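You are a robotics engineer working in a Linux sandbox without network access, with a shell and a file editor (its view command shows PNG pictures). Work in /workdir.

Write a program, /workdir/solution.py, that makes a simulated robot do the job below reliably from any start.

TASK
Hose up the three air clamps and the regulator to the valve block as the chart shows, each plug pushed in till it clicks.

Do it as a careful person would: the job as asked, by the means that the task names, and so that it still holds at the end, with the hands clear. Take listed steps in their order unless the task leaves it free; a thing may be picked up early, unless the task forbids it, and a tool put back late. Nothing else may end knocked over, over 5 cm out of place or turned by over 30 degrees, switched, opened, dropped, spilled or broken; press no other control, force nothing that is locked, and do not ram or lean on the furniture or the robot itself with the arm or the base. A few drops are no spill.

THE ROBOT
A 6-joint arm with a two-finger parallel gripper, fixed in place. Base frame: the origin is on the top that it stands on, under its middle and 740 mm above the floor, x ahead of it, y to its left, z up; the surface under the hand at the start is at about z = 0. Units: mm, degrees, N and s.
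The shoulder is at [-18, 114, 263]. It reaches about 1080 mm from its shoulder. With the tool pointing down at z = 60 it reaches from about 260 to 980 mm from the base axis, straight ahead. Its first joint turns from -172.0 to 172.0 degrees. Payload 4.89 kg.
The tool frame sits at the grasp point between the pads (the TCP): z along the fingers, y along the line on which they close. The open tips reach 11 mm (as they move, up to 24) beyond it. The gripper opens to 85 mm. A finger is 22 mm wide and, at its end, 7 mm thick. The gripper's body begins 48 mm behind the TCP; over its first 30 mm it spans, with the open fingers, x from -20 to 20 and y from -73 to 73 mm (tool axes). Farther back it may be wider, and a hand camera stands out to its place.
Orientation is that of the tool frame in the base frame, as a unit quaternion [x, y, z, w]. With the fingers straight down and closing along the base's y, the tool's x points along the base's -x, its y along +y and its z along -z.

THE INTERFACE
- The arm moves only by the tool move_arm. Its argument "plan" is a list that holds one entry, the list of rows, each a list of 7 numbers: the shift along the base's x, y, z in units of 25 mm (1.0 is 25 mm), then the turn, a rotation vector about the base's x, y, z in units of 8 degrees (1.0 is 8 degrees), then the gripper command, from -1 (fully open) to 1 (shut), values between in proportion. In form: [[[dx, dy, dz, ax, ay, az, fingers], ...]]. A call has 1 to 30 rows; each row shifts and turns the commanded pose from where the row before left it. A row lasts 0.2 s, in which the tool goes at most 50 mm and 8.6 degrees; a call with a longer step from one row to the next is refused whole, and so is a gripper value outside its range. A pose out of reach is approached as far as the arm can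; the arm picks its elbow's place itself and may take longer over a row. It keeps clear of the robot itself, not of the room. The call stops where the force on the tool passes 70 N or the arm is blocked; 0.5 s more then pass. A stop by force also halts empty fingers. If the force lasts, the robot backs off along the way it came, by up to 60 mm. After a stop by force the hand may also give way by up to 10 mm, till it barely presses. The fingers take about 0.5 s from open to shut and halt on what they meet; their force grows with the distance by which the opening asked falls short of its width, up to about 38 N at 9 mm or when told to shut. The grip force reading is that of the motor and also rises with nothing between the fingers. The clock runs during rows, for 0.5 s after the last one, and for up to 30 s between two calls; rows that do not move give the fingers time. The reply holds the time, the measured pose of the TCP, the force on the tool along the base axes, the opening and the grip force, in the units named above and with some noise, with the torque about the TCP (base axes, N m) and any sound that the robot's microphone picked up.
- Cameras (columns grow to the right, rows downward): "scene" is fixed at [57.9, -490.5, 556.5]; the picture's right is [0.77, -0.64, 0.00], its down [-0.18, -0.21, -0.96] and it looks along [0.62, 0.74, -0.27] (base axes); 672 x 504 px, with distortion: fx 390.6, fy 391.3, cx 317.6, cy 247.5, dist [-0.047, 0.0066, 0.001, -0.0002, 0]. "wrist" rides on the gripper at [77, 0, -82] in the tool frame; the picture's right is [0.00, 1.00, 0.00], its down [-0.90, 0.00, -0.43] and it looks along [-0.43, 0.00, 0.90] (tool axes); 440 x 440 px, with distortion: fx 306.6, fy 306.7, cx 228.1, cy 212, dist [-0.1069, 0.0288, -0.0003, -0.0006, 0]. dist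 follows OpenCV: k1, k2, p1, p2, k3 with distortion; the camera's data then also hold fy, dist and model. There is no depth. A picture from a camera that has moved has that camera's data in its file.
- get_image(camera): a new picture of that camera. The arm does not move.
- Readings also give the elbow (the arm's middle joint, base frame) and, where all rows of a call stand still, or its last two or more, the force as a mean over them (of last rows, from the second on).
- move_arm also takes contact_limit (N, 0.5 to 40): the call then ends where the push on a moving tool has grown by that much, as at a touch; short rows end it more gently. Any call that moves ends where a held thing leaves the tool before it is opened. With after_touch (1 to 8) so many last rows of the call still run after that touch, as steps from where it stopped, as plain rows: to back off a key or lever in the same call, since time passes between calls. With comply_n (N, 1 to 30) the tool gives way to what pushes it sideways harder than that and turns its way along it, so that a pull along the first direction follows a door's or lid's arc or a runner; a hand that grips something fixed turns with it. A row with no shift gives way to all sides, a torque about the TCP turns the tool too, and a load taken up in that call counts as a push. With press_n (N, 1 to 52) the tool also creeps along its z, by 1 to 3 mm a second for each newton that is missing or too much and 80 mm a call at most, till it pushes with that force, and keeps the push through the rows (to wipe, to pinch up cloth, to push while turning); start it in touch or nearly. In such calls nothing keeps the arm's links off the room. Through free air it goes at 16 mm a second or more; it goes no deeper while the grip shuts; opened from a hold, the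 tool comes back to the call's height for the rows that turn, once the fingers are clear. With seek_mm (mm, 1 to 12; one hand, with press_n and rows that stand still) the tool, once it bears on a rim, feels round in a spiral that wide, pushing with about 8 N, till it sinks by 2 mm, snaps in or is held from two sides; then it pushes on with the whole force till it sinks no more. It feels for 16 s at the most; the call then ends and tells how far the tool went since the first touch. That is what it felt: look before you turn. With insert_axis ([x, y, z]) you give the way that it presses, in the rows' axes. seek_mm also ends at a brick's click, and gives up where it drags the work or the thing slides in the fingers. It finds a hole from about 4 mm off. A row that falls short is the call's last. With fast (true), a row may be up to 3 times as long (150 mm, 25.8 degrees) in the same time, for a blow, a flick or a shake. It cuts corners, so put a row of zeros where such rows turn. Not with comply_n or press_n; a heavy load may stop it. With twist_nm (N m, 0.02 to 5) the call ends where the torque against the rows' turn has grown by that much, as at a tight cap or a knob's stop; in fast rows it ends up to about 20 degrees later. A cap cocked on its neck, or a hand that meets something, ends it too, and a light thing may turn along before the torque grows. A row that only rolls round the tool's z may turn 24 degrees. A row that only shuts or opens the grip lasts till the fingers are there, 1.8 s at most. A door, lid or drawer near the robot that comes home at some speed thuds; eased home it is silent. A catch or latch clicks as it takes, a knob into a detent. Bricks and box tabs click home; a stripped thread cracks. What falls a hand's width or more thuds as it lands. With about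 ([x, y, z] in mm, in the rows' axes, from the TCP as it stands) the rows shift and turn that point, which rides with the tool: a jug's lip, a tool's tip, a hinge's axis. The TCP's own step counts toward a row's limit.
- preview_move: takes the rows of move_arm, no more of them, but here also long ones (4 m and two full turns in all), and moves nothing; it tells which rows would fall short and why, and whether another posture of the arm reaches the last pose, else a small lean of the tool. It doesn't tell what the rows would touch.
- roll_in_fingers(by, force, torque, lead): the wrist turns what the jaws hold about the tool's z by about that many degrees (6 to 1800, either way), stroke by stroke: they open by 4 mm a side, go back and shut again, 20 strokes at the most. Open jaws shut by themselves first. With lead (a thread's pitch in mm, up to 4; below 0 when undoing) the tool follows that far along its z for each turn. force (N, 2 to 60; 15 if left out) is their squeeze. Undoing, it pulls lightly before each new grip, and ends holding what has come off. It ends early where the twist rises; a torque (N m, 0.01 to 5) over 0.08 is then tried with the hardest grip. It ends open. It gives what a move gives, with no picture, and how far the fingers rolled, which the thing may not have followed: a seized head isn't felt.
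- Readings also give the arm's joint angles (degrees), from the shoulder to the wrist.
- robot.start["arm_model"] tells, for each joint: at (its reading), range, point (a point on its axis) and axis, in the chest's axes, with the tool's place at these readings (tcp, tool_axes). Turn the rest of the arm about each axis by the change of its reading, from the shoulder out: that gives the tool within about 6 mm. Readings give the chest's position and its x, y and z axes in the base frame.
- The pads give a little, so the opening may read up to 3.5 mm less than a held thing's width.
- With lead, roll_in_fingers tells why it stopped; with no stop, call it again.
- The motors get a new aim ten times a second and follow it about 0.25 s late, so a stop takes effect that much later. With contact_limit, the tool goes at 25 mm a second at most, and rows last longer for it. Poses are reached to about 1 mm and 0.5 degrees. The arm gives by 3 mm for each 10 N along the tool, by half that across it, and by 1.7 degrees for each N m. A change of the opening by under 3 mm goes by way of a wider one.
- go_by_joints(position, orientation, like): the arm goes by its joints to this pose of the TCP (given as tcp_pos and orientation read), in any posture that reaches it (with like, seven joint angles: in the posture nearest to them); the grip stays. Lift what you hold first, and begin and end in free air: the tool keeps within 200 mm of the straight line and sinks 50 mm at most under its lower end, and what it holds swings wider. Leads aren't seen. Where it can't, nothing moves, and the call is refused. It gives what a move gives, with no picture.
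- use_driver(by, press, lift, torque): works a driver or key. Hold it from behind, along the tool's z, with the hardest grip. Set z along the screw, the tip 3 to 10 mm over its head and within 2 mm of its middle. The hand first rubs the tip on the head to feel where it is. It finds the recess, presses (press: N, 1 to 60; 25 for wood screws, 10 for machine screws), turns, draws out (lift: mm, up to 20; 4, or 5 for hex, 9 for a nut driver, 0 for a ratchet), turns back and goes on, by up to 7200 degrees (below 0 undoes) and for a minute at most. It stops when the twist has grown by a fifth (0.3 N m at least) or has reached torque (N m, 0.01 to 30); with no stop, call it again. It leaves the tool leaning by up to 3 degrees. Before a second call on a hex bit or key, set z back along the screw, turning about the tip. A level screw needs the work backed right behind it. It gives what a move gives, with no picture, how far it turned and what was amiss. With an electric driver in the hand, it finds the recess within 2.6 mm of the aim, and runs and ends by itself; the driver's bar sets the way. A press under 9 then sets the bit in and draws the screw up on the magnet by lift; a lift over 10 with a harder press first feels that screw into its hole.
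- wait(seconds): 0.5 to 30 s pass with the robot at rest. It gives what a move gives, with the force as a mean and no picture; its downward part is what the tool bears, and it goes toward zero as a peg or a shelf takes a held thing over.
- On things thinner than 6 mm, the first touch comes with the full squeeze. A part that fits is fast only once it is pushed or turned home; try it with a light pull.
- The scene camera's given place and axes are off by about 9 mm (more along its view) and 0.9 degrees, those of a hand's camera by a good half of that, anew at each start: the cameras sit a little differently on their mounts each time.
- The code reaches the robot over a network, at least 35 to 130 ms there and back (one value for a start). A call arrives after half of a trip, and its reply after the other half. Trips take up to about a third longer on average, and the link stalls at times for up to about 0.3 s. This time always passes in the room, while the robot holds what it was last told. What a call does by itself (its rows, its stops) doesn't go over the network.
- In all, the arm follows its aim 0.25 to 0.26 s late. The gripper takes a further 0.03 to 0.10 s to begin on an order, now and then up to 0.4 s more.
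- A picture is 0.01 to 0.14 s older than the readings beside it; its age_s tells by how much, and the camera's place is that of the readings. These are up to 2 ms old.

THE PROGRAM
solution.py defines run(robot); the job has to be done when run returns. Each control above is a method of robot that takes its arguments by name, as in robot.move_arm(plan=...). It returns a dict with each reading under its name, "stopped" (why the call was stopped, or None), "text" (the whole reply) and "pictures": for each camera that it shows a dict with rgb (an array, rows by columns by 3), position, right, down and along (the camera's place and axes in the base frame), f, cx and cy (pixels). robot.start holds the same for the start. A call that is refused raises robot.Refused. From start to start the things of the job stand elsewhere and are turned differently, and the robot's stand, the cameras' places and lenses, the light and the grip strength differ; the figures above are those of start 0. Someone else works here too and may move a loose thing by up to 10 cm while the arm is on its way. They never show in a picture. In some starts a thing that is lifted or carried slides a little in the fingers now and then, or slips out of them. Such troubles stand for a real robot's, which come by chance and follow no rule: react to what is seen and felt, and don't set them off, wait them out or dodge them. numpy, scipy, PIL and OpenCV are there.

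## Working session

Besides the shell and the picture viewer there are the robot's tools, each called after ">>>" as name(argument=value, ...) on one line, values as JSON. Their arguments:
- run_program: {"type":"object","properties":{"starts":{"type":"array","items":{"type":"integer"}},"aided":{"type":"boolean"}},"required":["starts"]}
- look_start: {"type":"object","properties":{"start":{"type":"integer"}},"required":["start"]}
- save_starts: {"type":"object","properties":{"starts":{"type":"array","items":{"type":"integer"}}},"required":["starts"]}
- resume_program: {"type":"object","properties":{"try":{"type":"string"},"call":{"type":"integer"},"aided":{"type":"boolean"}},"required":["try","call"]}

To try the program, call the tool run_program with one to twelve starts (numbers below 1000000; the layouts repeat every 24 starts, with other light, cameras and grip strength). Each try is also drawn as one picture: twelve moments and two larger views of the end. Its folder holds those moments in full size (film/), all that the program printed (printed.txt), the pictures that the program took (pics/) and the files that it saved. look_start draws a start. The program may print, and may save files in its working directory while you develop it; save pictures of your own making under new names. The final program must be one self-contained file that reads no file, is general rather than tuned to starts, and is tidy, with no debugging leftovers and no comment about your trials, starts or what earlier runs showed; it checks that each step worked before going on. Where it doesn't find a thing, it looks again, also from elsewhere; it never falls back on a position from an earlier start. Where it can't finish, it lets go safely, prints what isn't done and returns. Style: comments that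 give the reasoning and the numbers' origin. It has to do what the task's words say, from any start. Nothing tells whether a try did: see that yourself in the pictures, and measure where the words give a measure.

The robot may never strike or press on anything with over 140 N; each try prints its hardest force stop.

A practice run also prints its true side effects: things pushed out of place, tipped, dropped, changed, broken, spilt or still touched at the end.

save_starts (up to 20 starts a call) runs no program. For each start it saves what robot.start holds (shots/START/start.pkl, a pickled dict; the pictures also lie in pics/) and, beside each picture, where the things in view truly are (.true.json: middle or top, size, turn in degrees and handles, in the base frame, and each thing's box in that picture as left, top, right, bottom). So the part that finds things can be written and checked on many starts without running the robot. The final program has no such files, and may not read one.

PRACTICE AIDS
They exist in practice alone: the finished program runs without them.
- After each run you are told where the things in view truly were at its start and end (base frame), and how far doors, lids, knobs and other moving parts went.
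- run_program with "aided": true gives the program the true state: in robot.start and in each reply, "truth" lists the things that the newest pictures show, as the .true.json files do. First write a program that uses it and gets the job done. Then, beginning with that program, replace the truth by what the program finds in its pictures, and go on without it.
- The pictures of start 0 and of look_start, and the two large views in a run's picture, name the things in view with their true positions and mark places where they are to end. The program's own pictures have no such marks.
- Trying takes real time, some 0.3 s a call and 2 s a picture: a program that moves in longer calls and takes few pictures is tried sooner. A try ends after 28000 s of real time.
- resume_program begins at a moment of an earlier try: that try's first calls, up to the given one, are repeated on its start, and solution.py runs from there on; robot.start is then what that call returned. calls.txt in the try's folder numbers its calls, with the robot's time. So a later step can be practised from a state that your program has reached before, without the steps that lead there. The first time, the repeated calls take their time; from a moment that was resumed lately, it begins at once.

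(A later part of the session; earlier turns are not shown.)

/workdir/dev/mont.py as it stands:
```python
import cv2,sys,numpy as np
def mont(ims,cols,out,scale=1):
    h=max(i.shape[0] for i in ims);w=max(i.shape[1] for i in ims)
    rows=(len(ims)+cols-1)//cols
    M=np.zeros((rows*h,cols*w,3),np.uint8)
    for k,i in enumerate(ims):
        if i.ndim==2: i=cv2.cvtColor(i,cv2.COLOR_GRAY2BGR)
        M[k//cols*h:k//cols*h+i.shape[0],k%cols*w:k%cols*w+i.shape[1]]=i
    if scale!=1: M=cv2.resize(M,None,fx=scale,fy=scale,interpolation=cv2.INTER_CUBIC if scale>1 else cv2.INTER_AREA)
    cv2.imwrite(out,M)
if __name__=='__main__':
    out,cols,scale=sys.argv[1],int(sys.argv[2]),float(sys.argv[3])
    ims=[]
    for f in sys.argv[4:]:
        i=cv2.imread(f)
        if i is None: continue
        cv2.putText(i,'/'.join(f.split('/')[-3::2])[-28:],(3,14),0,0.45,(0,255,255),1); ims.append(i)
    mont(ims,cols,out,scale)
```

View /workdir/runs/011_start3/film.png

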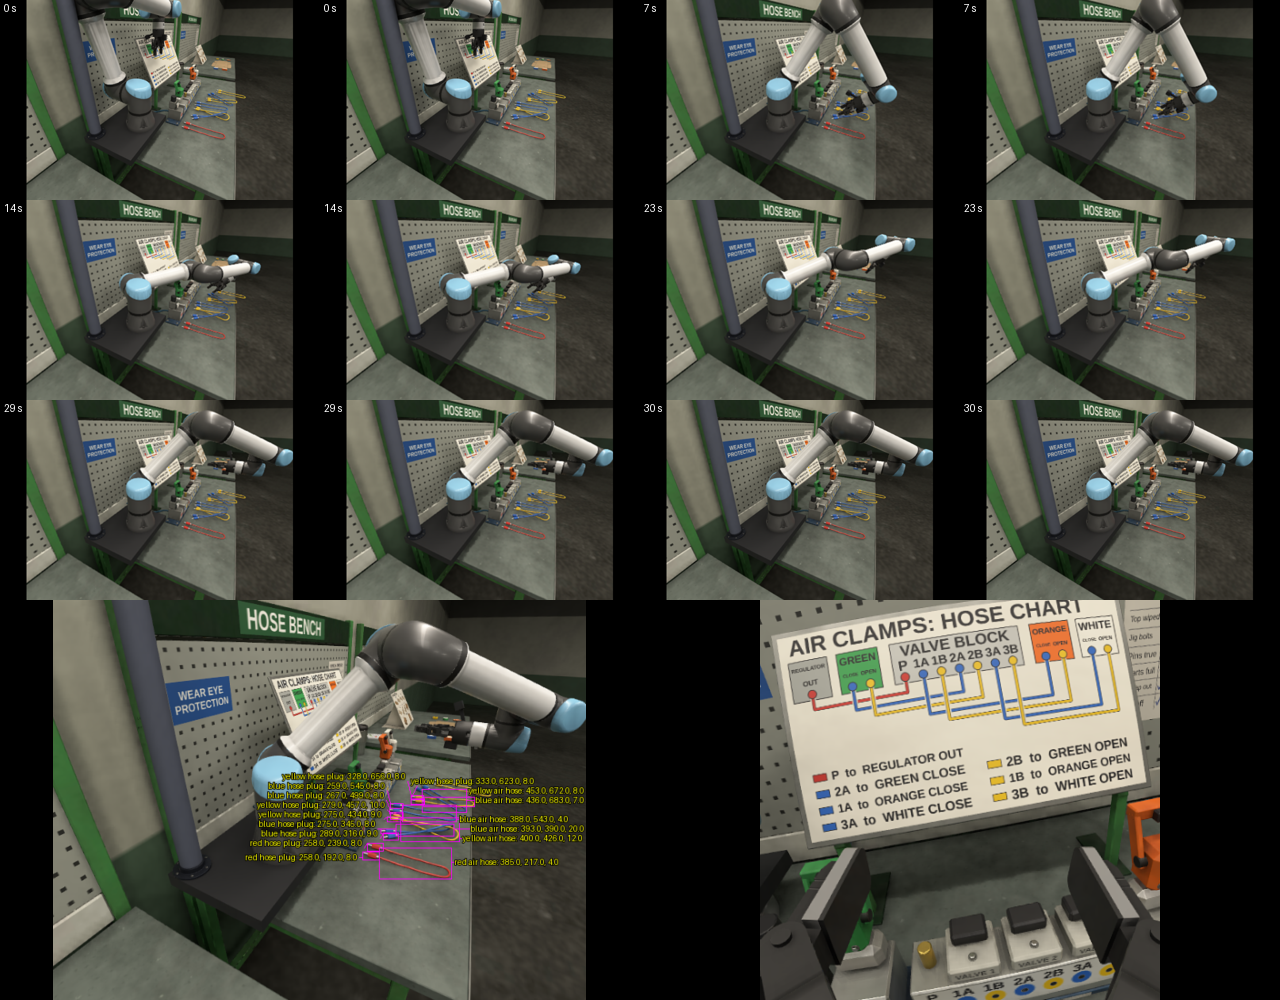

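View /workdir/dev/m1.png

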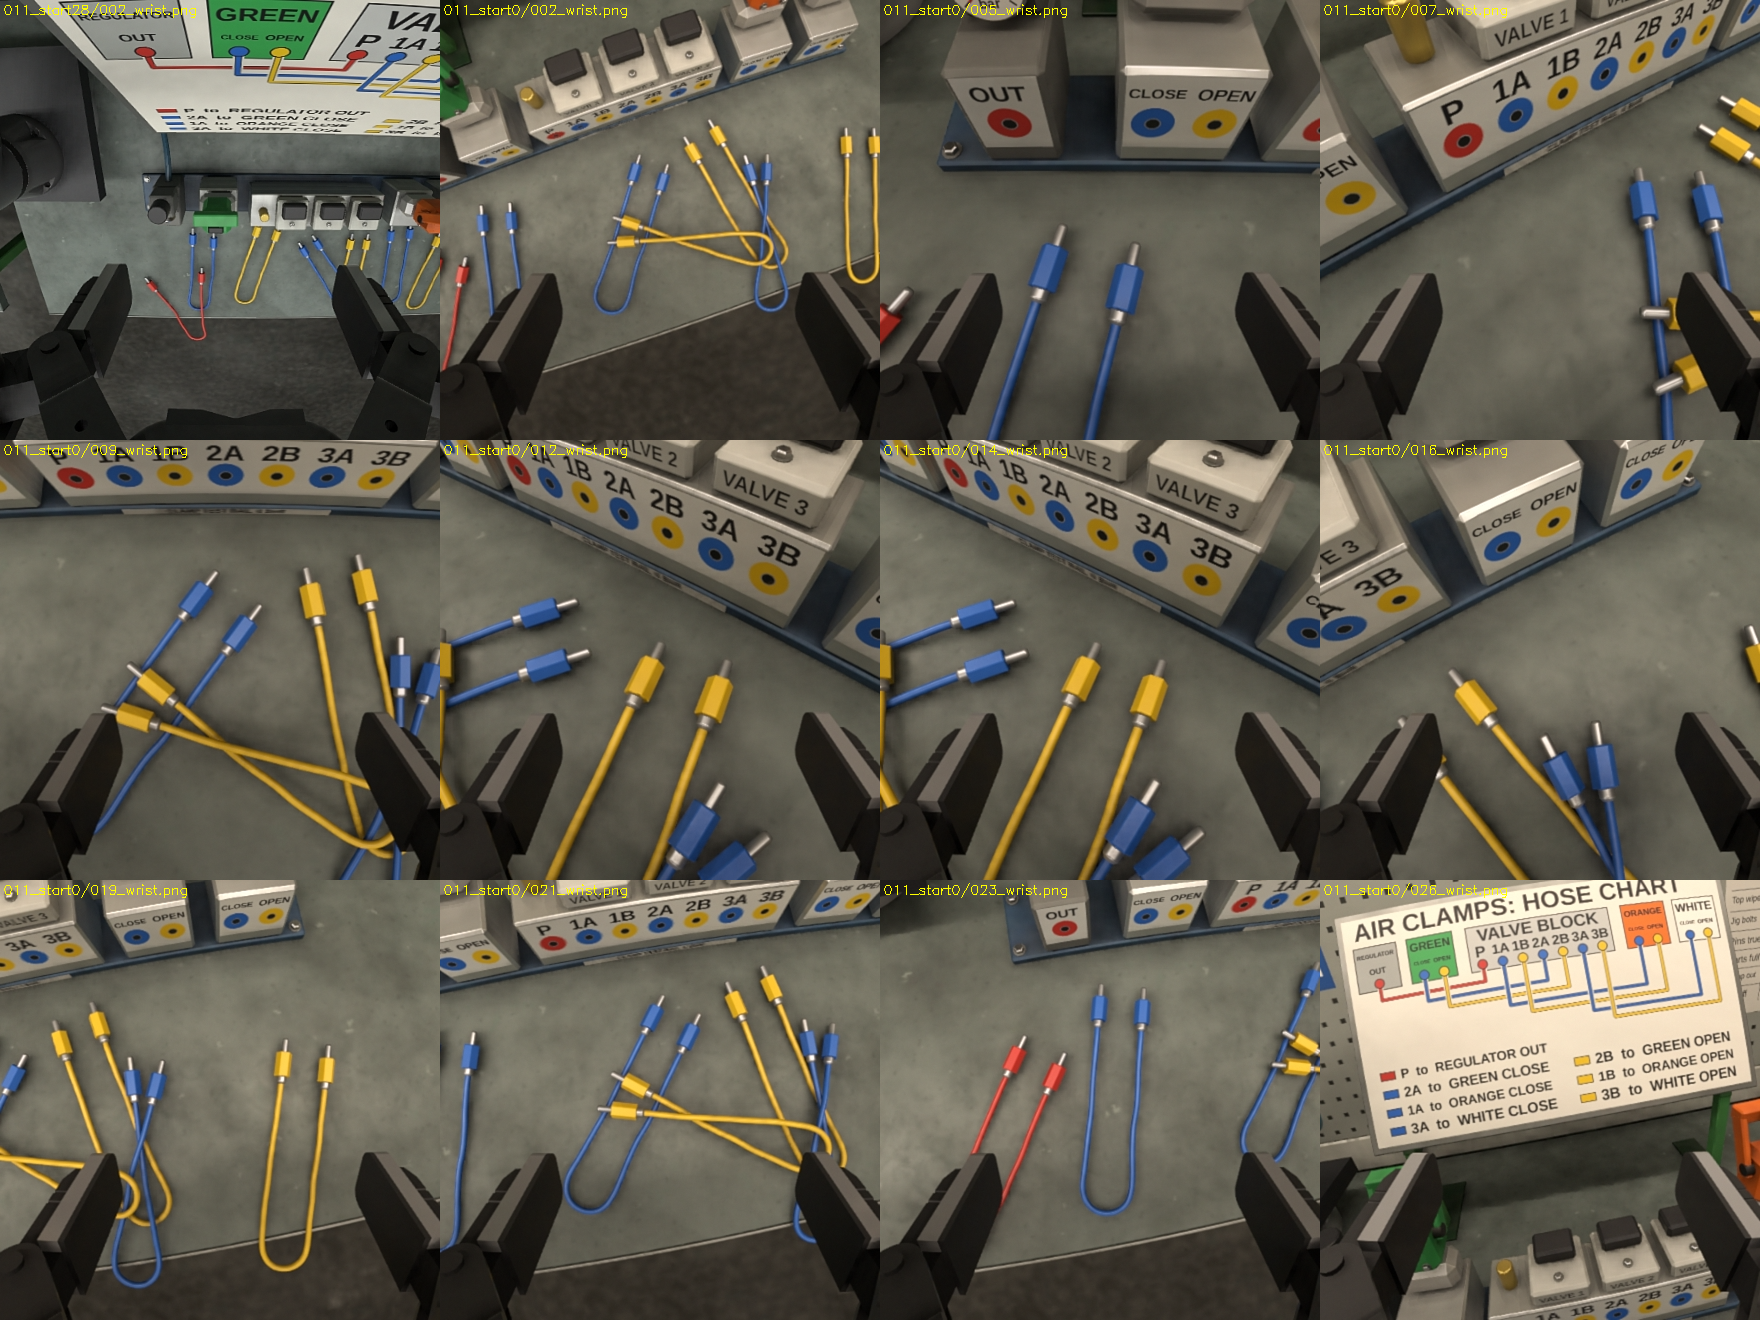

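```bash
cd /workdir; cat > dev/kin.py <<'E'
import sys,pickle; sys.path.insert(0,'/workdir/dev')
from p_rail import *
np.set_printoptions(precision=1,suppress=True,linewidth=200)
for s in (0,28,1,6):
    d=pickle.load(open(f'shots/{s}/start.pkl','rb')); print(d['arm_model'], d['tcp_pos'], d['elbow'])
E
python3 dev/kin.py; python3 - <<'E'
import cv2
a=cv2.imread('/workdir/shots/8/pics/000_scene.png')[180:450,0:200]
b=cv2.imread('/workdir/shots/2/pics/000_scene.png')[160:470,0:230]
c=cv2.imread('/workdir/shots/15/pics/000_scene.png')[230:500,160:340]
import sys; sys.path.insert(0,'/workdir/dev'); from mont import mont
mont([a,b,c],3,'/workdir/dev/z.png',3)
E
```

```text
{'at': [34.56, 5.2, 0.0, 100.01, 105.21, 89.99, 34.62], 'range': [[-170.0, 170.0], [-95.0, 112.0], [0.0, 0.0], [2.0, 164.0], [-66.0, 273.0], [-170.0, 170.0], [-175.0, 175.0]], 'point': [[60.0, 0.0, 0.0], [-18.3, 113.7, 0.0], [-18.3, 113.7, 0.0], [87.7, 27.6, 423.3], [399.3, 242.2, 320.4], [327.2, 346.8, 320.4], [409.6, 403.5, 220.4]], 'axis': [[0.0, 0.0, 1.0], [-0.5672, 0.8236, 0.0], [0.0, 0.0, 0.0], [-0.5672, 0.8236, 0.0], [0.5672, -0.8236, 0.0], [-0.8236, -0.5672, 0.0], [-0.0001, 0.0001, -1.0]], 'slides': [False, False, False, False, False, False, False], 'tcp': [409.6, 403.5, 78.4], 'tool_axes': [[-1.0, 0.001, 0.0001], [0.001, 1.0, 0.0001], [-0.0001, 0.0001, -1.0]]} [409.6, 403.3, 341.3] [90.2, 28.7, 686.0]
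{'at': [93.33, -13.95, 0.0, 94.47, 80.52, 90.0, 93.39], 'range': [[-170.0, 170.0], [-95.0, 112.0], [0.0, 0.0], [2.0, 164.0], [-66.0, 273.0], [-170.0, 170.0], [-175.0, 175.0]], 'point': [[60.0, 0.0, 0.0], [-77.8, -8.0, 0.0], [-77.8, -8.0, 0.0], [59.0, -102.7, 412.5], [36.5, 283.3, 477.1], [-90.3, 275.9, 477.1], [-96.1, 375.8, 377.1]], 'axis': [[0.0, 0.0, 1.0], [-0.9983, -0.0581, 0.0], [0.0, 0.0, 0.0], [-0.9983, -0.0581, 0.0], [0.9983, 0.0581, 0.0], [0.0581, -0.9983, -0.0001], [-0.0001, 0.0001, -1.0]], 'slides': [False, False, False, False, False, False, False], 'tcp': [-96.1, 375.8, 235.0], 'tool_axes': [[-1.0, 0.0011, 0.0001], [0.0011, 1.0, 0.0001], [-0.0001, 0.0001, -1.0]]} [-96.1, 375.7, 497.9] [58.1, -101.2, 675.9]
{'at': [-17.7, 1.57, 0.0, 104.09, 105.66, 90.0, -17.7], 'range': [[-170.0, 170.0], [-95.0, 112.0], [0.0, 0.0], [2.0, 164.0], [-66.0, 273.0], [-170.0, 170.0], [-175.0, 175.0]], 'point': [[60.0, 0.0, 0.0], [102.0, 131.5, 0.0], [102.0, 131.5, 0.0], [73.3, 3.1, 424.9], [432.8, -111.7, 319.0], [471.4, 9.3, 319.0], [566.7, -21.1, 219.0]], 'axis': [[0.0, 0.0, 1.0], [0.3041, 0.9526, 0.0], [0.0, 0.0, 0.0], [0.3041, 0.9526, 0.0], [-0.3041, -0.9526, 0.0], [-0.9526, 0.3041, 0.0], [0.0, 0.0, -1.0]], 'slides': [False, False, False, False, False, False, False], 'tcp': [566.7, -21.1, 77.0], 'tool_axes': [[-1.0, 0.0, 0.0], [0.0, 1.0, 0.0], [0.0, 0.0, -1.0]]} [566.7, -21.0, 339.9] [75.3, 3.5, 688.2]
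{'at': [-83.53, 8.15, 0.0, 98.19, 106.34, 90.0, -83.52], 'range': [[-170.0, 170.0], [-95.0, 112.0], [0.0, 0.0], [2.0, 164.0], [-66.0, 273.0], [-170.0, 170.0], [-175.0, 175.0]], 'point': [[60.0, 0.0, 0.0], [197.1, 15.6, 0.0], [197.1, 15.6, 0.0], [73.7, -59.1, 420.7], [116.2, -432.8, 310.5], [242.4, -418.5, 310.5], [253.6, -517.9, 210.5]], 'axis': [[0.0, 0.0, 1.0], [0.9936, 0.1128, 0.0], [0.0, 0.0, 0.0], [0.9936, 0.1128, 0.0], [-0.9936, -0.1128, 0.0], [-0.1128, 0.9936, -0.0001], [0.0001, -0.0001, -1.0]], 'slides': [False, False, False, False, False, False, False], 'tcp': [253.6, -517.9, 68.4], 'tool_axes': [[-1.0, 0.0, -0.0001], [0.0, 1.0, -0.0001], [0.0001, -0.0001, -1.0]]} [253.6, -517.7, 331.5] [76.2, -59.9, 683.1]
```

View /workdir/dev/z.png

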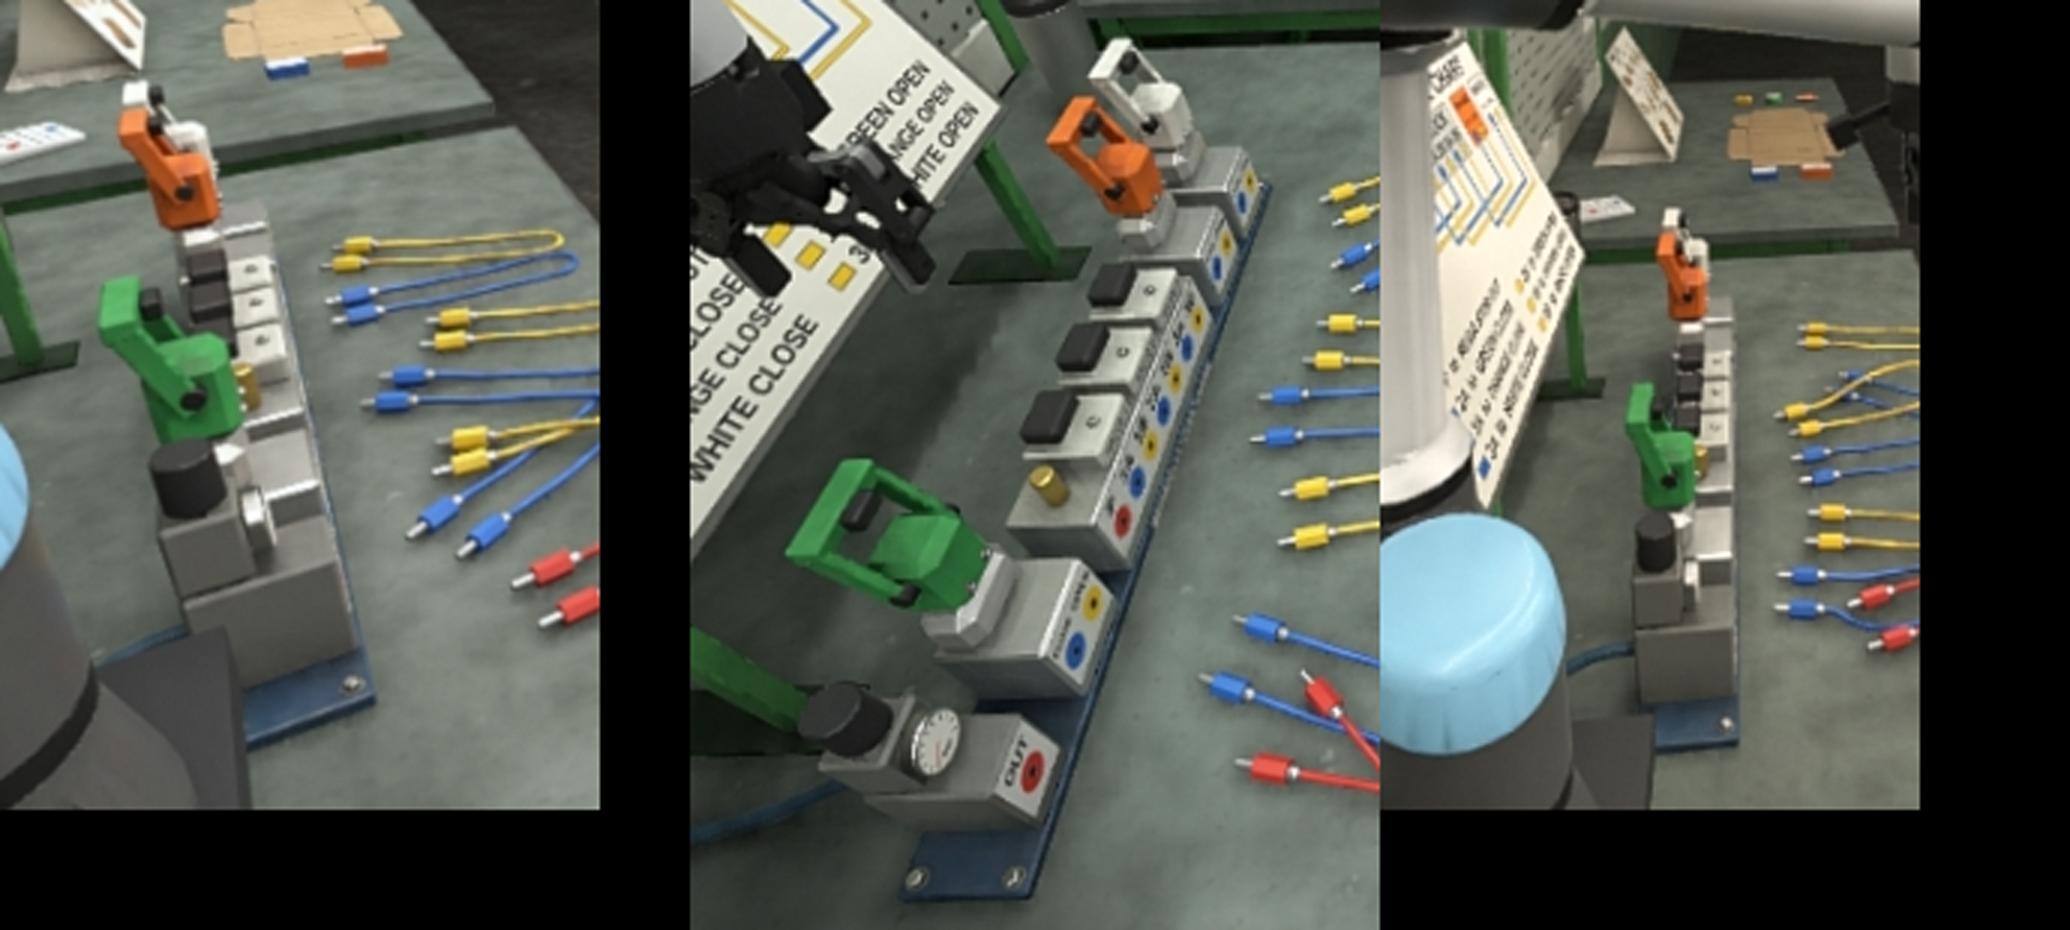

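```bash
cd /workdir; ls; ls dev runs; cat dev/p_base.py
```

```text
dev
pics
runs
shots
solution.py
start0
dev:
__pycache__
ba0.py
col.py
kin.py
lib0.py
m1.png
m2.png
mont.py
p_arm.py
p_base.py
p_rail.py
t1.py
z.png

runs:
002_start1
004_start6
005_start6
006_start6
007_start6
008_start6
009_start6
010_start6
011_start0
011_start1
011_start17
011_start22
011_start28
011_start3
import numpy as np
import cv2
from scipy import ndimage
from scipy.optimize import least_squares
from scipy.spatial import cKDTree
from scipy.spatial.transform import Rotation

UP = np.array([0.0, 0.0, 1.0])
COLOURS = ("red", "blue", "yellow")


class GiveUp(Exception):
    """The job cannot be carried on."""


def heading(degrees):
    return np.array([np.cos(np.radians(degrees)), np.sin(np.radians(degrees)), 0.0])


def wrap(degrees):
    return (degrees + 180.0) % 360.0 - 180.0


def bearing(vector):
    return np.degrees(np.arctan2(vector[1], vector[0]))


def hand(yaw, lean):
    """Tool orientation whose fingers point `lean` degrees from straight down towards `yaw`.

    The fingers close level and across that heading; the camera is on the leading side.
    """
    ahead, s, c = heading(yaw), np.sin(np.radians(lean)), np.cos(np.radians(lean))
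    x, z = ahead * c + UP * s, ahead * s - UP * c
    return Rotation.from_matrix(np.c_[x, np.cross(z, x), z])


class View:
    """A picture with its lens and its place. `mount` corrects the camera's seat on the hand:
    a shift (mm) and a rotation vector (degrees) in the camera's own axes."""

    def __init__(self, picture, mount=(0, 0, 0, 0, 0, 0)):
        self.rgb = np.asarray(picture["rgb"])
        self.K = np.array([[picture["f"], 0, picture["cx"]],
                           [0, picture.get("fy", picture["f"]), picture["cy"]], [0, 0, 1.0]])
        self.dist = np.array(picture.get("dist", np.zeros(5)), float)
        self.told_at = np.array(picture["position"], float)
        self.told_axes = Rotation.from_matrix(np.c_[picture["right"], picture["down"], picture["along"]]).as_matrix()
        self.seat(mount)

    def seat(self, mount):
        self.at = self.told_at + self.told_axes @ np.array(mount[:3], float)
        self.axes = self.told_axes @ Rotation.from_rotvec(np.array(mount[3:], float), degrees=True).as_matrix()

    def project(self, points):
        """Pixels of points; those behind or far beside the lens land outside the picture."""
        c = (np.asarray(points, float) - self.at) @ self.axes
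        depth = np.maximum(c[..., 2], 1e-3)
        x, y = np.clip(c[..., 0] / depth, -2, 2), np.clip(c[..., 1] / depth, -2, 2)
        k1, k2, p1, p2, k3 = self.dist
        r2 = x * x + y * y
        gain = 1 + r2 * (k1 + r2 * (k2 + r2 * k3))
        u = x * gain + 2 * p1 * x * y + p2 * (r2 + 2 * x * x)
        v = y * gain + p1 * (r2 + 2 * y * y) + 2 * p2 * x * y
        pixels = np.stack([u * self.K[0, 0] + self.K[0, 2], v * self.K[1, 1] + self.K[1, 2]], -1)
        return np.where(c[..., 2:] > 1, pixels, -1000.0)

    def straighten(self, pixels):
        """Pixels as points on the plane one unit ahead of an ideal lens."""
        return cv2.undistortPoints(np.asarray(pixels, float).reshape(-1, 1, 2), self.K, self.dist)[:, 0]

    def on_plane(self, pixels, origin, normal=UP):
        flat = self.straighten(pixels)
        rays = np.c_[flat, np.ones(len(flat))] @ self.axes.T
        reach = (np.asarray(origin) - self.at) @ normal / (rays @ normal)
        return self.at + rays * np.where(reach > 0, reach, 1e6)[:, None]

    def sees(self, points, margin=0):
        pixels = self.project(points)
        return np.all((pixels >= margin) & (pixels <= np.array(self.rgb.shape[1::-1]) - 1 - margin), -1)

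    def sample(self, image, points):
        """Values of an image of this view at a 2-D array of points; 0 outside it."""
        return cv2.remap(image, self.project(points).astype(np.float32), None, cv2.INTER_LINEAR)


def tints(rgb):
    """How strongly each pixel shows each hose colour: about 1 on a plug, 0 on anything grey.

    The strength is the saturation, which hardly depends on the light (0.6 on all three plastics).
    Hue limits lie halfway to the nearest other paint, the orange clamp and the green frames.
    """
    r, g, b = np.moveaxis(rgb.astype(np.float32), -1, 0)
    bright = np.maximum(np.maximum(r, g), b) + 12
    warm = (g - b) / np.maximum(r - b, 1)
    cool = (g - r) / np.maximum(b - r, 1)
    strength = {"red": (r - np.maximum(g, b)) * (warm < 0.25) * (warm > -0.4),
                "yellow": (np.minimum(r, g) - b) * (warm > 0.52) * (warm < 1.2),
                "blue": (b - r) * (cool > 0.05) * (cool < 0.7)}
    return {colour: np.clip(s / bright / 0.55, 0, 1.2) * (bright > 45) for colour, s in strength.items()}


def rough_hose_area(views):
    """Middle of the hoses on the bench and the direction in which they are spread, or None.

    Yellow is used since nothing else on the bench has it. Its lines on the chart are told apart
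    by their white ground.
    """
    cells = []
    for view in views:
        bright = view.rgb.max(2)
        ground = cv2.medianBlur(view.rgb.min(2), 15)
        rows, cols = np.nonzero((tints(view.rgb)["yellow"] > 0.55) & (ground < 0.72 * bright))
        if len(rows):
            points = view.on_plane(np.c_[cols, rows], 5 * UP)[:, :2]
            cells += list(np.round(points[np.linalg.norm(points, axis=1) < 1100] / 10))
    if len(cells) < 20:
        return None
    cells = np.unique(cells, axis=0) * 10
    # Keep the densest patch of the size that three hoses lying abreast can have.
    tree = cKDTree(cells)
    middle = cells[np.argmax(tree.query_ball_point(cells, 250, return_length=True))]
    for _ in range(3):
        patch = cells[tree.query_ball_point(middle, 350)]
        middle = patch.mean(0)
    spread = np.linalg.svd(patch - middle, full_matrices=False)[2][0]
    return np.r_[middle, 0], bearing(spread if spread @ middle > 0 else -spread)
```

```bash
cd /workdir; cat dev/p_arm.py dev/p_rail.py; cat solution.py; cat dev/kin.py
```

```text
from p_base import *  #DEV


class Arm:
    """Moves in absolute poses. Rows are relative to the commanded pose, so that is kept here."""

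    def __init__(self, robot):
        self.robot = robot
        self.reply = robot.start
        self.aim = self.pose()
        self.grip = 1 - 2 * min(self.reply["opening"], 85) / 85
        self.mount = np.zeros(6)
        self.sounds = []

    def pose(self):
        return np.array(self.reply["tcp_pos"], float), Rotation.from_quat(self.reply["orientation"])

    def force(self):
        return np.array(self.reply.get("mean force", self.reply["ft_force"]), float)

    def send(self, rows, **options):
        """Run rows of (shift in mm, turn in degrees). Returns False if the call was stopped."""
        for first in range(0, len(rows), 30):
            part = rows[first:first + 30]
            plan = [[*map(float, np.r_[np.divide(d, 25), np.divide(w, 8)]), float(self.grip)] for d, w in part]
            self.reply = self.robot.move_arm(plan=[plan], **options)
            if self.reply.get("heard"):
                self.sounds.append(str(self.reply["heard"]))
            if self.reply["stopped"]:
                self.aim = self.pose()
                return False
            for d, w in part:
                self.aim = self.aim[0] + d, Rotation.from_rotvec(w, degrees=True) * self.aim[1]
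        return True

    def rows_to(self, poses, step):
        rows, (p0, r0) = [], self.aim
        for p, r in poses:
            d, w = np.asarray(p) - p0, (r * r0.inv()).as_rotvec(degrees=True)
            count = int(np.ceil(max(np.linalg.norm(d) / step, np.linalg.norm(w) / min(8, step / 3), 1)))
            rows += [(d / count, w / count)] * count
            p0, r0 = np.asarray(p), r
        return rows

    def go(self, *poses, step=45, opening=None, rest=0, **options):
        """Straight lines through the poses, `step` mm a row; `rest` still rows let the arm settle."""
        if opening is not None:
            self.grip = 1 - 2 * opening / 85
        return self.send(self.rows_to(poses, step) + [(np.zeros(3), np.zeros(3))] * rest, **options)

    def shift(self, by, **options):
        return self.go((self.aim[0] + by, self.aim[1]), **options)

    def fingers(self, opening, rows=3):
        self.go(opening=opening, rest=rows)

    def look(self, camera="wrist"):
        picture = self.robot.get_image(camera=camera)["pictures"][camera]
        return View(picture, self.mount) if camera == "wrist" else View(picture)


# The camera's seat in the tool frame and its lean towards the fingers, from the robot's data sheet.
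CAMERA_AT = np.array([77.0, 0.0, -82.0])
CAMERA_LEAN = 25.5


def camera_pose(eye, yaw, lean=CAMERA_LEAN):
    """Tool pose that puts the hand camera at `eye`; with the default lean it looks straight down."""
    turn = hand(yaw, lean)
    return np.asarray(eye) - turn.apply(CAMERA_AT), turn
from p_arm import *  #DEV

# The ports from left to right, with their ring colour and their place along the rail (mm from P),
# as triangulated with the hand camera. All lie in one upright face.
PORTS = [("REGULATOR OUT", "red", -187), ("GREEN CLOSE", "blue", -105), ("GREEN OPEN", "yellow", -69),
         ("P", "red", 0), ("1A", "blue", 36), ("1B", "yellow", 72), ("2A", "blue", 108),
         ("2B", "yellow", 144), ("3A", "blue", 180), ("3B", "yellow", 216),
         ("ORANGE CLOSE", "blue", 285), ("ORANGE OPEN", "yellow", 321),
         ("WHITE CLOSE", "blue", 385), ("WHITE OPEN", "yellow", 421)]
PORT_NAME, PORT_COLOUR, PORT_U = (np.array(column) for column in zip(*PORTS))
PORT_HEIGHT = 50.0
RING_RADIUS = 12.0


class Rail:
    """Frame of the rail: u along the ports, n into them, z up; origin on the bench under port P."""

    def __init__(self, x, y, z, yaw):
        self.values = np.array([x, y, z, yaw], float)
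        self.origin, self.yaw = self.values[:3], yaw
        self.u, self.n = heading(yaw - 90), heading(yaw)

    def at(self, u, n, z):
        u, n, z = (np.asarray(v, float)[..., None] for v in (u, n, z))
        return self.origin + u * self.u + n * self.n + z * UP

    def local(self, points):
        return (np.asarray(points) - self.origin) @ np.c_[self.u, self.n, UP]

    def port(self, index):
        return self.at(PORT_U[index], 0, PORT_HEIGHT)


def match_rail(view):
    """The rail's rough frame from one high view, by laying the port pattern over colour spots."""
    spots = {}
    for colour, tint in tints(view.rgb).items():
        solid = (tint > 0.5) & (view.rgb.max(2) > 70)
        _, _, stats, middles = cv2.connectedComponentsWithStats(solid.astype(np.uint8))
        small = (stats[:, cv2.CC_STAT_AREA] > 12) & (stats[:, 2:4].max(1) < 32)
        spots[colour] = view.on_plane(middles[small], PORT_HEIGHT * UP) if small.any() else np.zeros((0, 3))

    def matches(rail, within):
        found = []
        for index, colour in enumerate(PORT_COLOUR):
            gaps = np.linalg.norm(spots[colour] - rail.port(index), axis=1)
            if len(gaps) and gaps.min() < within:
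                found.append((index, spots[colour][gaps.argmin()]))
        return found

    best, best_count = None, 6
    for blue in spots["blue"]:
        for yellow in spots["yellow"]:
            if abs(np.linalg.norm(yellow - blue) - 36) > 5:
                continue
            yaw = bearing(yellow - blue) + 90
            for u in PORT_U[PORT_COLOUR == "blue"]:
                rail = Rail(*(blue - u * heading(yaw - 90))[:2], 0, yaw)
                for within in (12, 10, 7):
                    found = matches(rail, within)
                    if len(found) < 3:
                        break
                    us, points = PORT_U[[i for i, _ in found]], np.array([p for _, p in found])
                    way = bearing((us - us.mean()) @ points)
                    rail = Rail(*(points.mean(0) - us.mean() * heading(way))[:2], 0, way + 90)
                if len(found) > best_count:
                    best, best_count = rail, len(found)
    return best


def find_rings(view, rail, slack):
    """Pixels of the middles of the whole port rings in view, by port index."""
    us, zs = np.arange(-220, 460, 0.5), np.arange(10, 90, 0.5)
    face = rail.at(us[None, :], 0, zs[:, None])
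    outside = ~view.sees(face, 2)
    found = {}
    for colour, tint in tints(view.rgb).items():
        labels, _ = ndimage.label(ndimage.binary_fill_holes(view.sample(tint, face) > 0.5))
        for label, box in enumerate(ndimage.find_objects(labels), 1):
            rows, cols = np.nonzero(labels[box] == label)
            if len(rows) < 500 or ndimage.binary_dilation(labels == label)[outside].any():
                continue
            u, z = us[cols + box[1].start], zs[rows + box[0].start]
            # An even disc spreads by half its radius in every direction.
            radii = 2 * np.sqrt(np.linalg.eigvalsh(np.cov(u, z)))
            index = np.argmin(abs(PORT_U - u.mean()) + 1000 * (PORT_COLOUR != colour))
            if np.all(abs(radii / RING_RADIUS - 1) < slack) and abs(PORT_U[index] - u.mean()) < 18:
                found[index] = view.project(rail.at(u.mean(), 0, z.mean()))
    return found


def fit_rail_and_mount(views, rail):
    """The rail's frame and the camera's true seat together, from the rings seen in several views."""
    mount = np.zeros(6)
    for slack in (0.3, 0.1):
        rings = [find_rings(view, rail, slack) for view in views]
        if sum(len(found) > 1 for found in rings) < 4:
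            return None

        def misses(x):
            errors = [x[4:] / [8, 8, 8, 1, 1, 1] * 0.3]  # the seat is told to about 5 mm and half a degree
            for view, found in zip(views, rings):
                view.seat(x[4:])
                if found:
                    errors.append((view.project(Rail(*x[:4]).port(list(found))) - list(found.values())).ravel())
            return np.concatenate(errors)

        fit = least_squares(misses, np.r_[rail.values, mount], loss="soft_l1", f_scale=0.5)
        rail, mount, error = Rail(*fit.x[:4]), fit.x[4:], np.median(abs(misses(fit.x)))
    return (rail, mount, error) if error < 0.8 else None
import sys; sys.path.insert(0,'/workdir/dev')
from p_rail import *
import pickle
def run(robot):
    arm=Arm(robot); log={}
    middle,spread=rough_hose_area([View(p) for p in robot.start['pictures'].values()])
    p,r=arm.pose()
    eye=middle-130*heading(spread)+480*UP
    tp,tr=camera_pose(eye,spread+90)
    high=max(p[2]+40,tp[2])
    arm.go((np.r_[p[:2],high],r),(np.r_[tp[:2],high],r),(tp,tr),opening=85,rest=1)
    v=arm.look(); rail=match_rail(v); print(rail.values)
    views=[]
    for u,n,z,yaw,lean in [(-130,-110,85,0,50),(-20,-120,85,-35,55),(110,-170,150,0,30),(230,-120,85,35,55),(330,-110,85,0,60),(250,-120,110,-30,40)]:
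        arm.go((rail.at(u,n,z),hand(rail.yaw+yaw,lean)),rest=1); views.append(arm.look())
        if arm.reply['stopped']: print(arm.reply['text'])
    log['cal']=views; log['rough']=rail
    rail,arm.mount,err=fit_rail_and_mount(views,rail); print(rail.values.round(2),arm.mount.round(2),err)
    log['rail']=rail;log['mount']=arm.mount
    log['survey']=[]
    for u in (380,120,-140):
        arm.go(camera_pose(rail.at(u,-230,400),rail.yaw),rest=1); log['survey'].append(arm.look())
        if arm.reply['stopped']: print(arm.reply['text'])
    arm.go(camera_pose(rail.at(110,-220,480),rail.yaw,85),rest=1); log['chart']=arm.look()
    print(arm.reply['text'])
    for q in [(rail.at(500,-150,25),hand(rail.yaw,45)),(rail.at(421,-50,68),hand(rail.yaw,45)),(rail.at(-187,-30,68),hand(rail.yaw,45))]:
        d,w=q[0]-arm.aim[0],(q[1]*arm.aim[1].inv()).as_rotvec(degrees=True)
        print(robot.preview_move(plan=[[[*map(float,d/25),*map(float,w/8),-1]]]))
    pickle.dump(log,open('log.pkl','wb'))
import sys,pickle; sys.path.insert(0,'/workdir/dev')
from p_rail import *
np.set_printoptions(precision=1,suppress=True,linewidth=200)
for s in (0,28,1,6):
    d=pickle.load(open(f'shots/{s}/start.pkl','rb')); print(d['arm_model'], d['tcp_pos'], d['elbow'])
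```

```bash
cd /workdir; python3 dev/kin.py; ls shots/0 shots/0/pics; ls runs/011_start1 runs/011_start1/pics runs/011_start1/film; cat runs/011_start1/printed.txt
```

```text
{'at': [34.56, 5.2, 0.0, 100.01, 105.21, 89.99, 34.62], 'range': [[-170.0, 170.0], [-95.0, 112.0], [0.0, 0.0], [2.0, 164.0], [-66.0, 273.0], [-170.0, 170.0], [-175.0, 175.0]], 'point': [[60.0, 0.0, 0.0], [-18.3, 113.7, 0.0], [-18.3, 113.7, 0.0], [87.7, 27.6, 423.3], [399.3, 242.2, 320.4], [327.2, 346.8, 320.4], [409.6, 403.5, 220.4]], 'axis': [[0.0, 0.0, 1.0], [-0.5672, 0.8236, 0.0], [0.0, 0.0, 0.0], [-0.5672, 0.8236, 0.0], [0.5672, -0.8236, 0.0], [-0.8236, -0.5672, 0.0], [-0.0001, 0.0001, -1.0]], 'slides': [False, False, False, False, False, False, False], 'tcp': [409.6, 403.5, 78.4], 'tool_axes': [[-1.0, 0.001, 0.0001], [0.001, 1.0, 0.0001], [-0.0001, 0.0001, -1.0]]} [409.6, 403.3, 341.3] [90.2, 28.7, 686.0]
{'at': [93.33, -13.95, 0.0, 94.47, 80.52, 90.0, 93.39], 'range': [[-170.0, 170.0], [-95.0, 112.0], [0.0, 0.0], [2.0, 164.0], [-66.0, 273.0], [-170.0, 170.0], [-175.0, 175.0]], 'point': [[60.0, 0.0, 0.0], [-77.8, -8.0, 0.0], [-77.8, -8.0, 0.0], [59.0, -102.7, 412.5], [36.5, 283.3, 477.1], [-90.3, 275.9, 477.1], [-96.1, 375.8, 377.1]], 'axis': [[0.0, 0.0, 1.0], [-0.9983, -0.0581, 0.0], [0.0, 0.0, 0.0], [-0.9983, -0.0581, 0.0], [0.9983, 0.0581, 0.0], [0.0581, -0.9983, -0.0001], [-0.0001, 0.0001, -1.0]], 'slides': [False, False, False, False, False, False, False], 'tcp': [-96.1, 375.8, 235.0], 'tool_axes': [[-1.0, 0.0011, 0.0001], [0.0011, 1.0, 0.0001], [-0.0001, 0.0001, -1.0]]} [-96.1, 375.7, 497.9] [58.1, -101.2, 675.9]
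{'at': [-17.7, 1.57, 0.0, 104.09, 105.66, 90.0, -17.7], 'range': [[-170.0, 170.0], [-95.0, 112.0], [0.0, 0.0], [2.0, 164.0], [-66.0, 273.0], [-170.0, 170.0], [-175.0, 175.0]], 'point': [[60.0, 0.0, 0.0], [102.0, 131.5, 0.0], [102.0, 131.5, 0.0], [73.3, 3.1, 424.9], [432.8, -111.7, 319.0], [471.4, 9.3, 319.0], [566.7, -21.1, 219.0]], 'axis': [[0.0, 0.0, 1.0], [0.3041, 0.9526, 0.0], [0.0, 0.0, 0.0], [0.3041, 0.9526, 0.0], [-0.3041, -0.9526, 0.0], [-0.9526, 0.3041, 0.0], [0.0, 0.0, -1.0]], 'slides': [False, False, False, False, False, False, False], 'tcp': [566.7, -21.1, 77.0], 'tool_axes': [[-1.0, 0.0, 0.0], [0.0, 1.0, 0.0], [0.0, 0.0, -1.0]]} [566.7, -21.0, 339.9] [75.3, 3.5, 688.2]
{'at': [-83.53, 8.15, 0.0, 98.19, 106.34, 90.0, -83.52], 'range': [[-170.0, 170.0], [-95.0, 112.0], [0.0, 0.0], [2.0, 164.0], [-66.0, 273.0], [-170.0, 170.0], [-175.0, 175.0]], 'point': [[60.0, 0.0, 0.0], [197.1, 15.6, 0.0], [197.1, 15.6, 0.0], [73.7, -59.1, 420.7], [116.2, -432.8, 310.5], [242.4, -418.5, 310.5], [253.6, -517.9, 210.5]], 'axis': [[0.0, 0.0, 1.0], [0.9936, 0.1128, 0.0], [0.0, 0.0, 0.0], [0.9936, 0.1128, 0.0], [-0.9936, -0.1128, 0.0], [-0.1128, 0.9936, -0.0001], [0.0001, -0.0001, -1.0]], 'slides': [False, False, False, False, False, False, False], 'tcp': [253.6, -517.9, 68.4], 'tool_axes': [[-1.0, 0.0, -0.0001], [0.0, 1.0, -0.0001], [0.0001, -0.0001, -1.0]]} [253.6, -517.7, 331.5] [76.2, -59.9, 683.1]
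shots/0:
pics
start.pkl

shots/0/pics:
000_scene.json
000_scene.png
000_scene.true.json
000_wrist.json
000_wrist.png
000_wrist.true.json
runs/011_start1:
calls.txt
film
film.png
log.pkl
pics
printed.txt
solution.py

runs/011_start1/film:
00_0s.png
01_0s.png
02_7s.png
03_7s.png
04_13s.png
05_13s.png
06_22s.png
07_22s.png
08_29s.png
09_29s.png
10_29s.png
11_29s.png

runs/011_start1/pics:
000_scene.json
000_scene.png
000_wrist.json
000_wrist.png
002_wrist.json
002_wrist.png
005_wrist.json
005_wrist.png
007_wrist.json
007_wrist.png
009_wrist.json
009_wrist.png
012_wrist.json
012_wrist.png
014_wrist.json
014_wrist.png
016_wrist.json
016_wrist.png
019_wrist.json
019_wrist.png
021_wrist.json
021_wrist.png
023_wrist.json
023_wrist.png
026_wrist.json
026_wrist.png
[ 437.51418769 -105.32366624    0.           89.94047422]
[ 441.57 -110.79   -0.61   90.01] [ 3.74  2.84  0.97 -0.31 -0.07 -0.06] 0.08837987180150719
clock: 29.0
tcp_pos: [541.4, -243.4, 382.7]
orientation: [0.534, 0.503, 0.48, -0.481]
ft_force: [0.3, 1.0, 0.3]
wrist_torque: [0.0, 0.01, -0.02]
opening: 85.3
grasp_force: 0.0
joint angles: [-57.0, 40.0, 0.0, 62.9, 18.3, 55.5, 4.9]
elbow: [214.1, -227.9, 589.2]
joints allow a turn about the tool's z of: [170.0, -180.0]
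chest position: [-0.0, -0.0, 263.0]
chest axes: [[1.0, 0.0001, 0.0], [-0.0001, 1.0, 0.0], [0.0, 0.0, 1.0]]
{'stopped': None, 'text': 'would fall short: row 1 (row 1: joint 3 at its end (1 is at the shoulder); short by 96.0 mm and 7.0 degrees; no clear posture reaches the last pose from here; it does with the tool turned by [-1.0, -21.0, -22.0] degrees about the base axes)', 'would fall short': 'row 1 (row 1: joint 3 at its end (1 is at the shoulder); short by 96.0 mm and 7.0 degrees; no clear posture reaches the last pose from here; it does with the tool turned by [-1.0, -21.0, -22.0] degrees about the base axes)', 'pictures': {}}
{'stopped': None, 'text': 'every row is in reach', 'every row is in reach': '', 'pictures': {}}
{'stopped': None, 'text': 'every row is in reach', 'every row is in reach': '', 'pictures': {}}
```

View /workdir/start0/pics/000_scene.png

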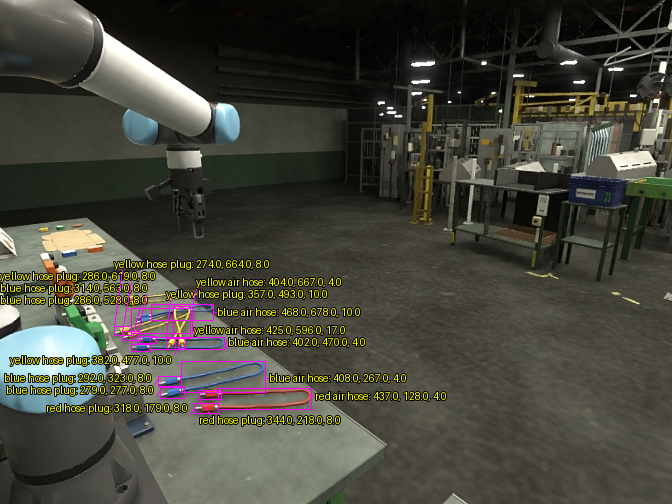

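```bash
cd /workdir; python3 dev/mont.py dev/m1.png 4 1 runs/011_start1/pics/0{02,05,07,09,12,14,16,19,21,23,26}_wrist.png
```

```text
(no output)
```

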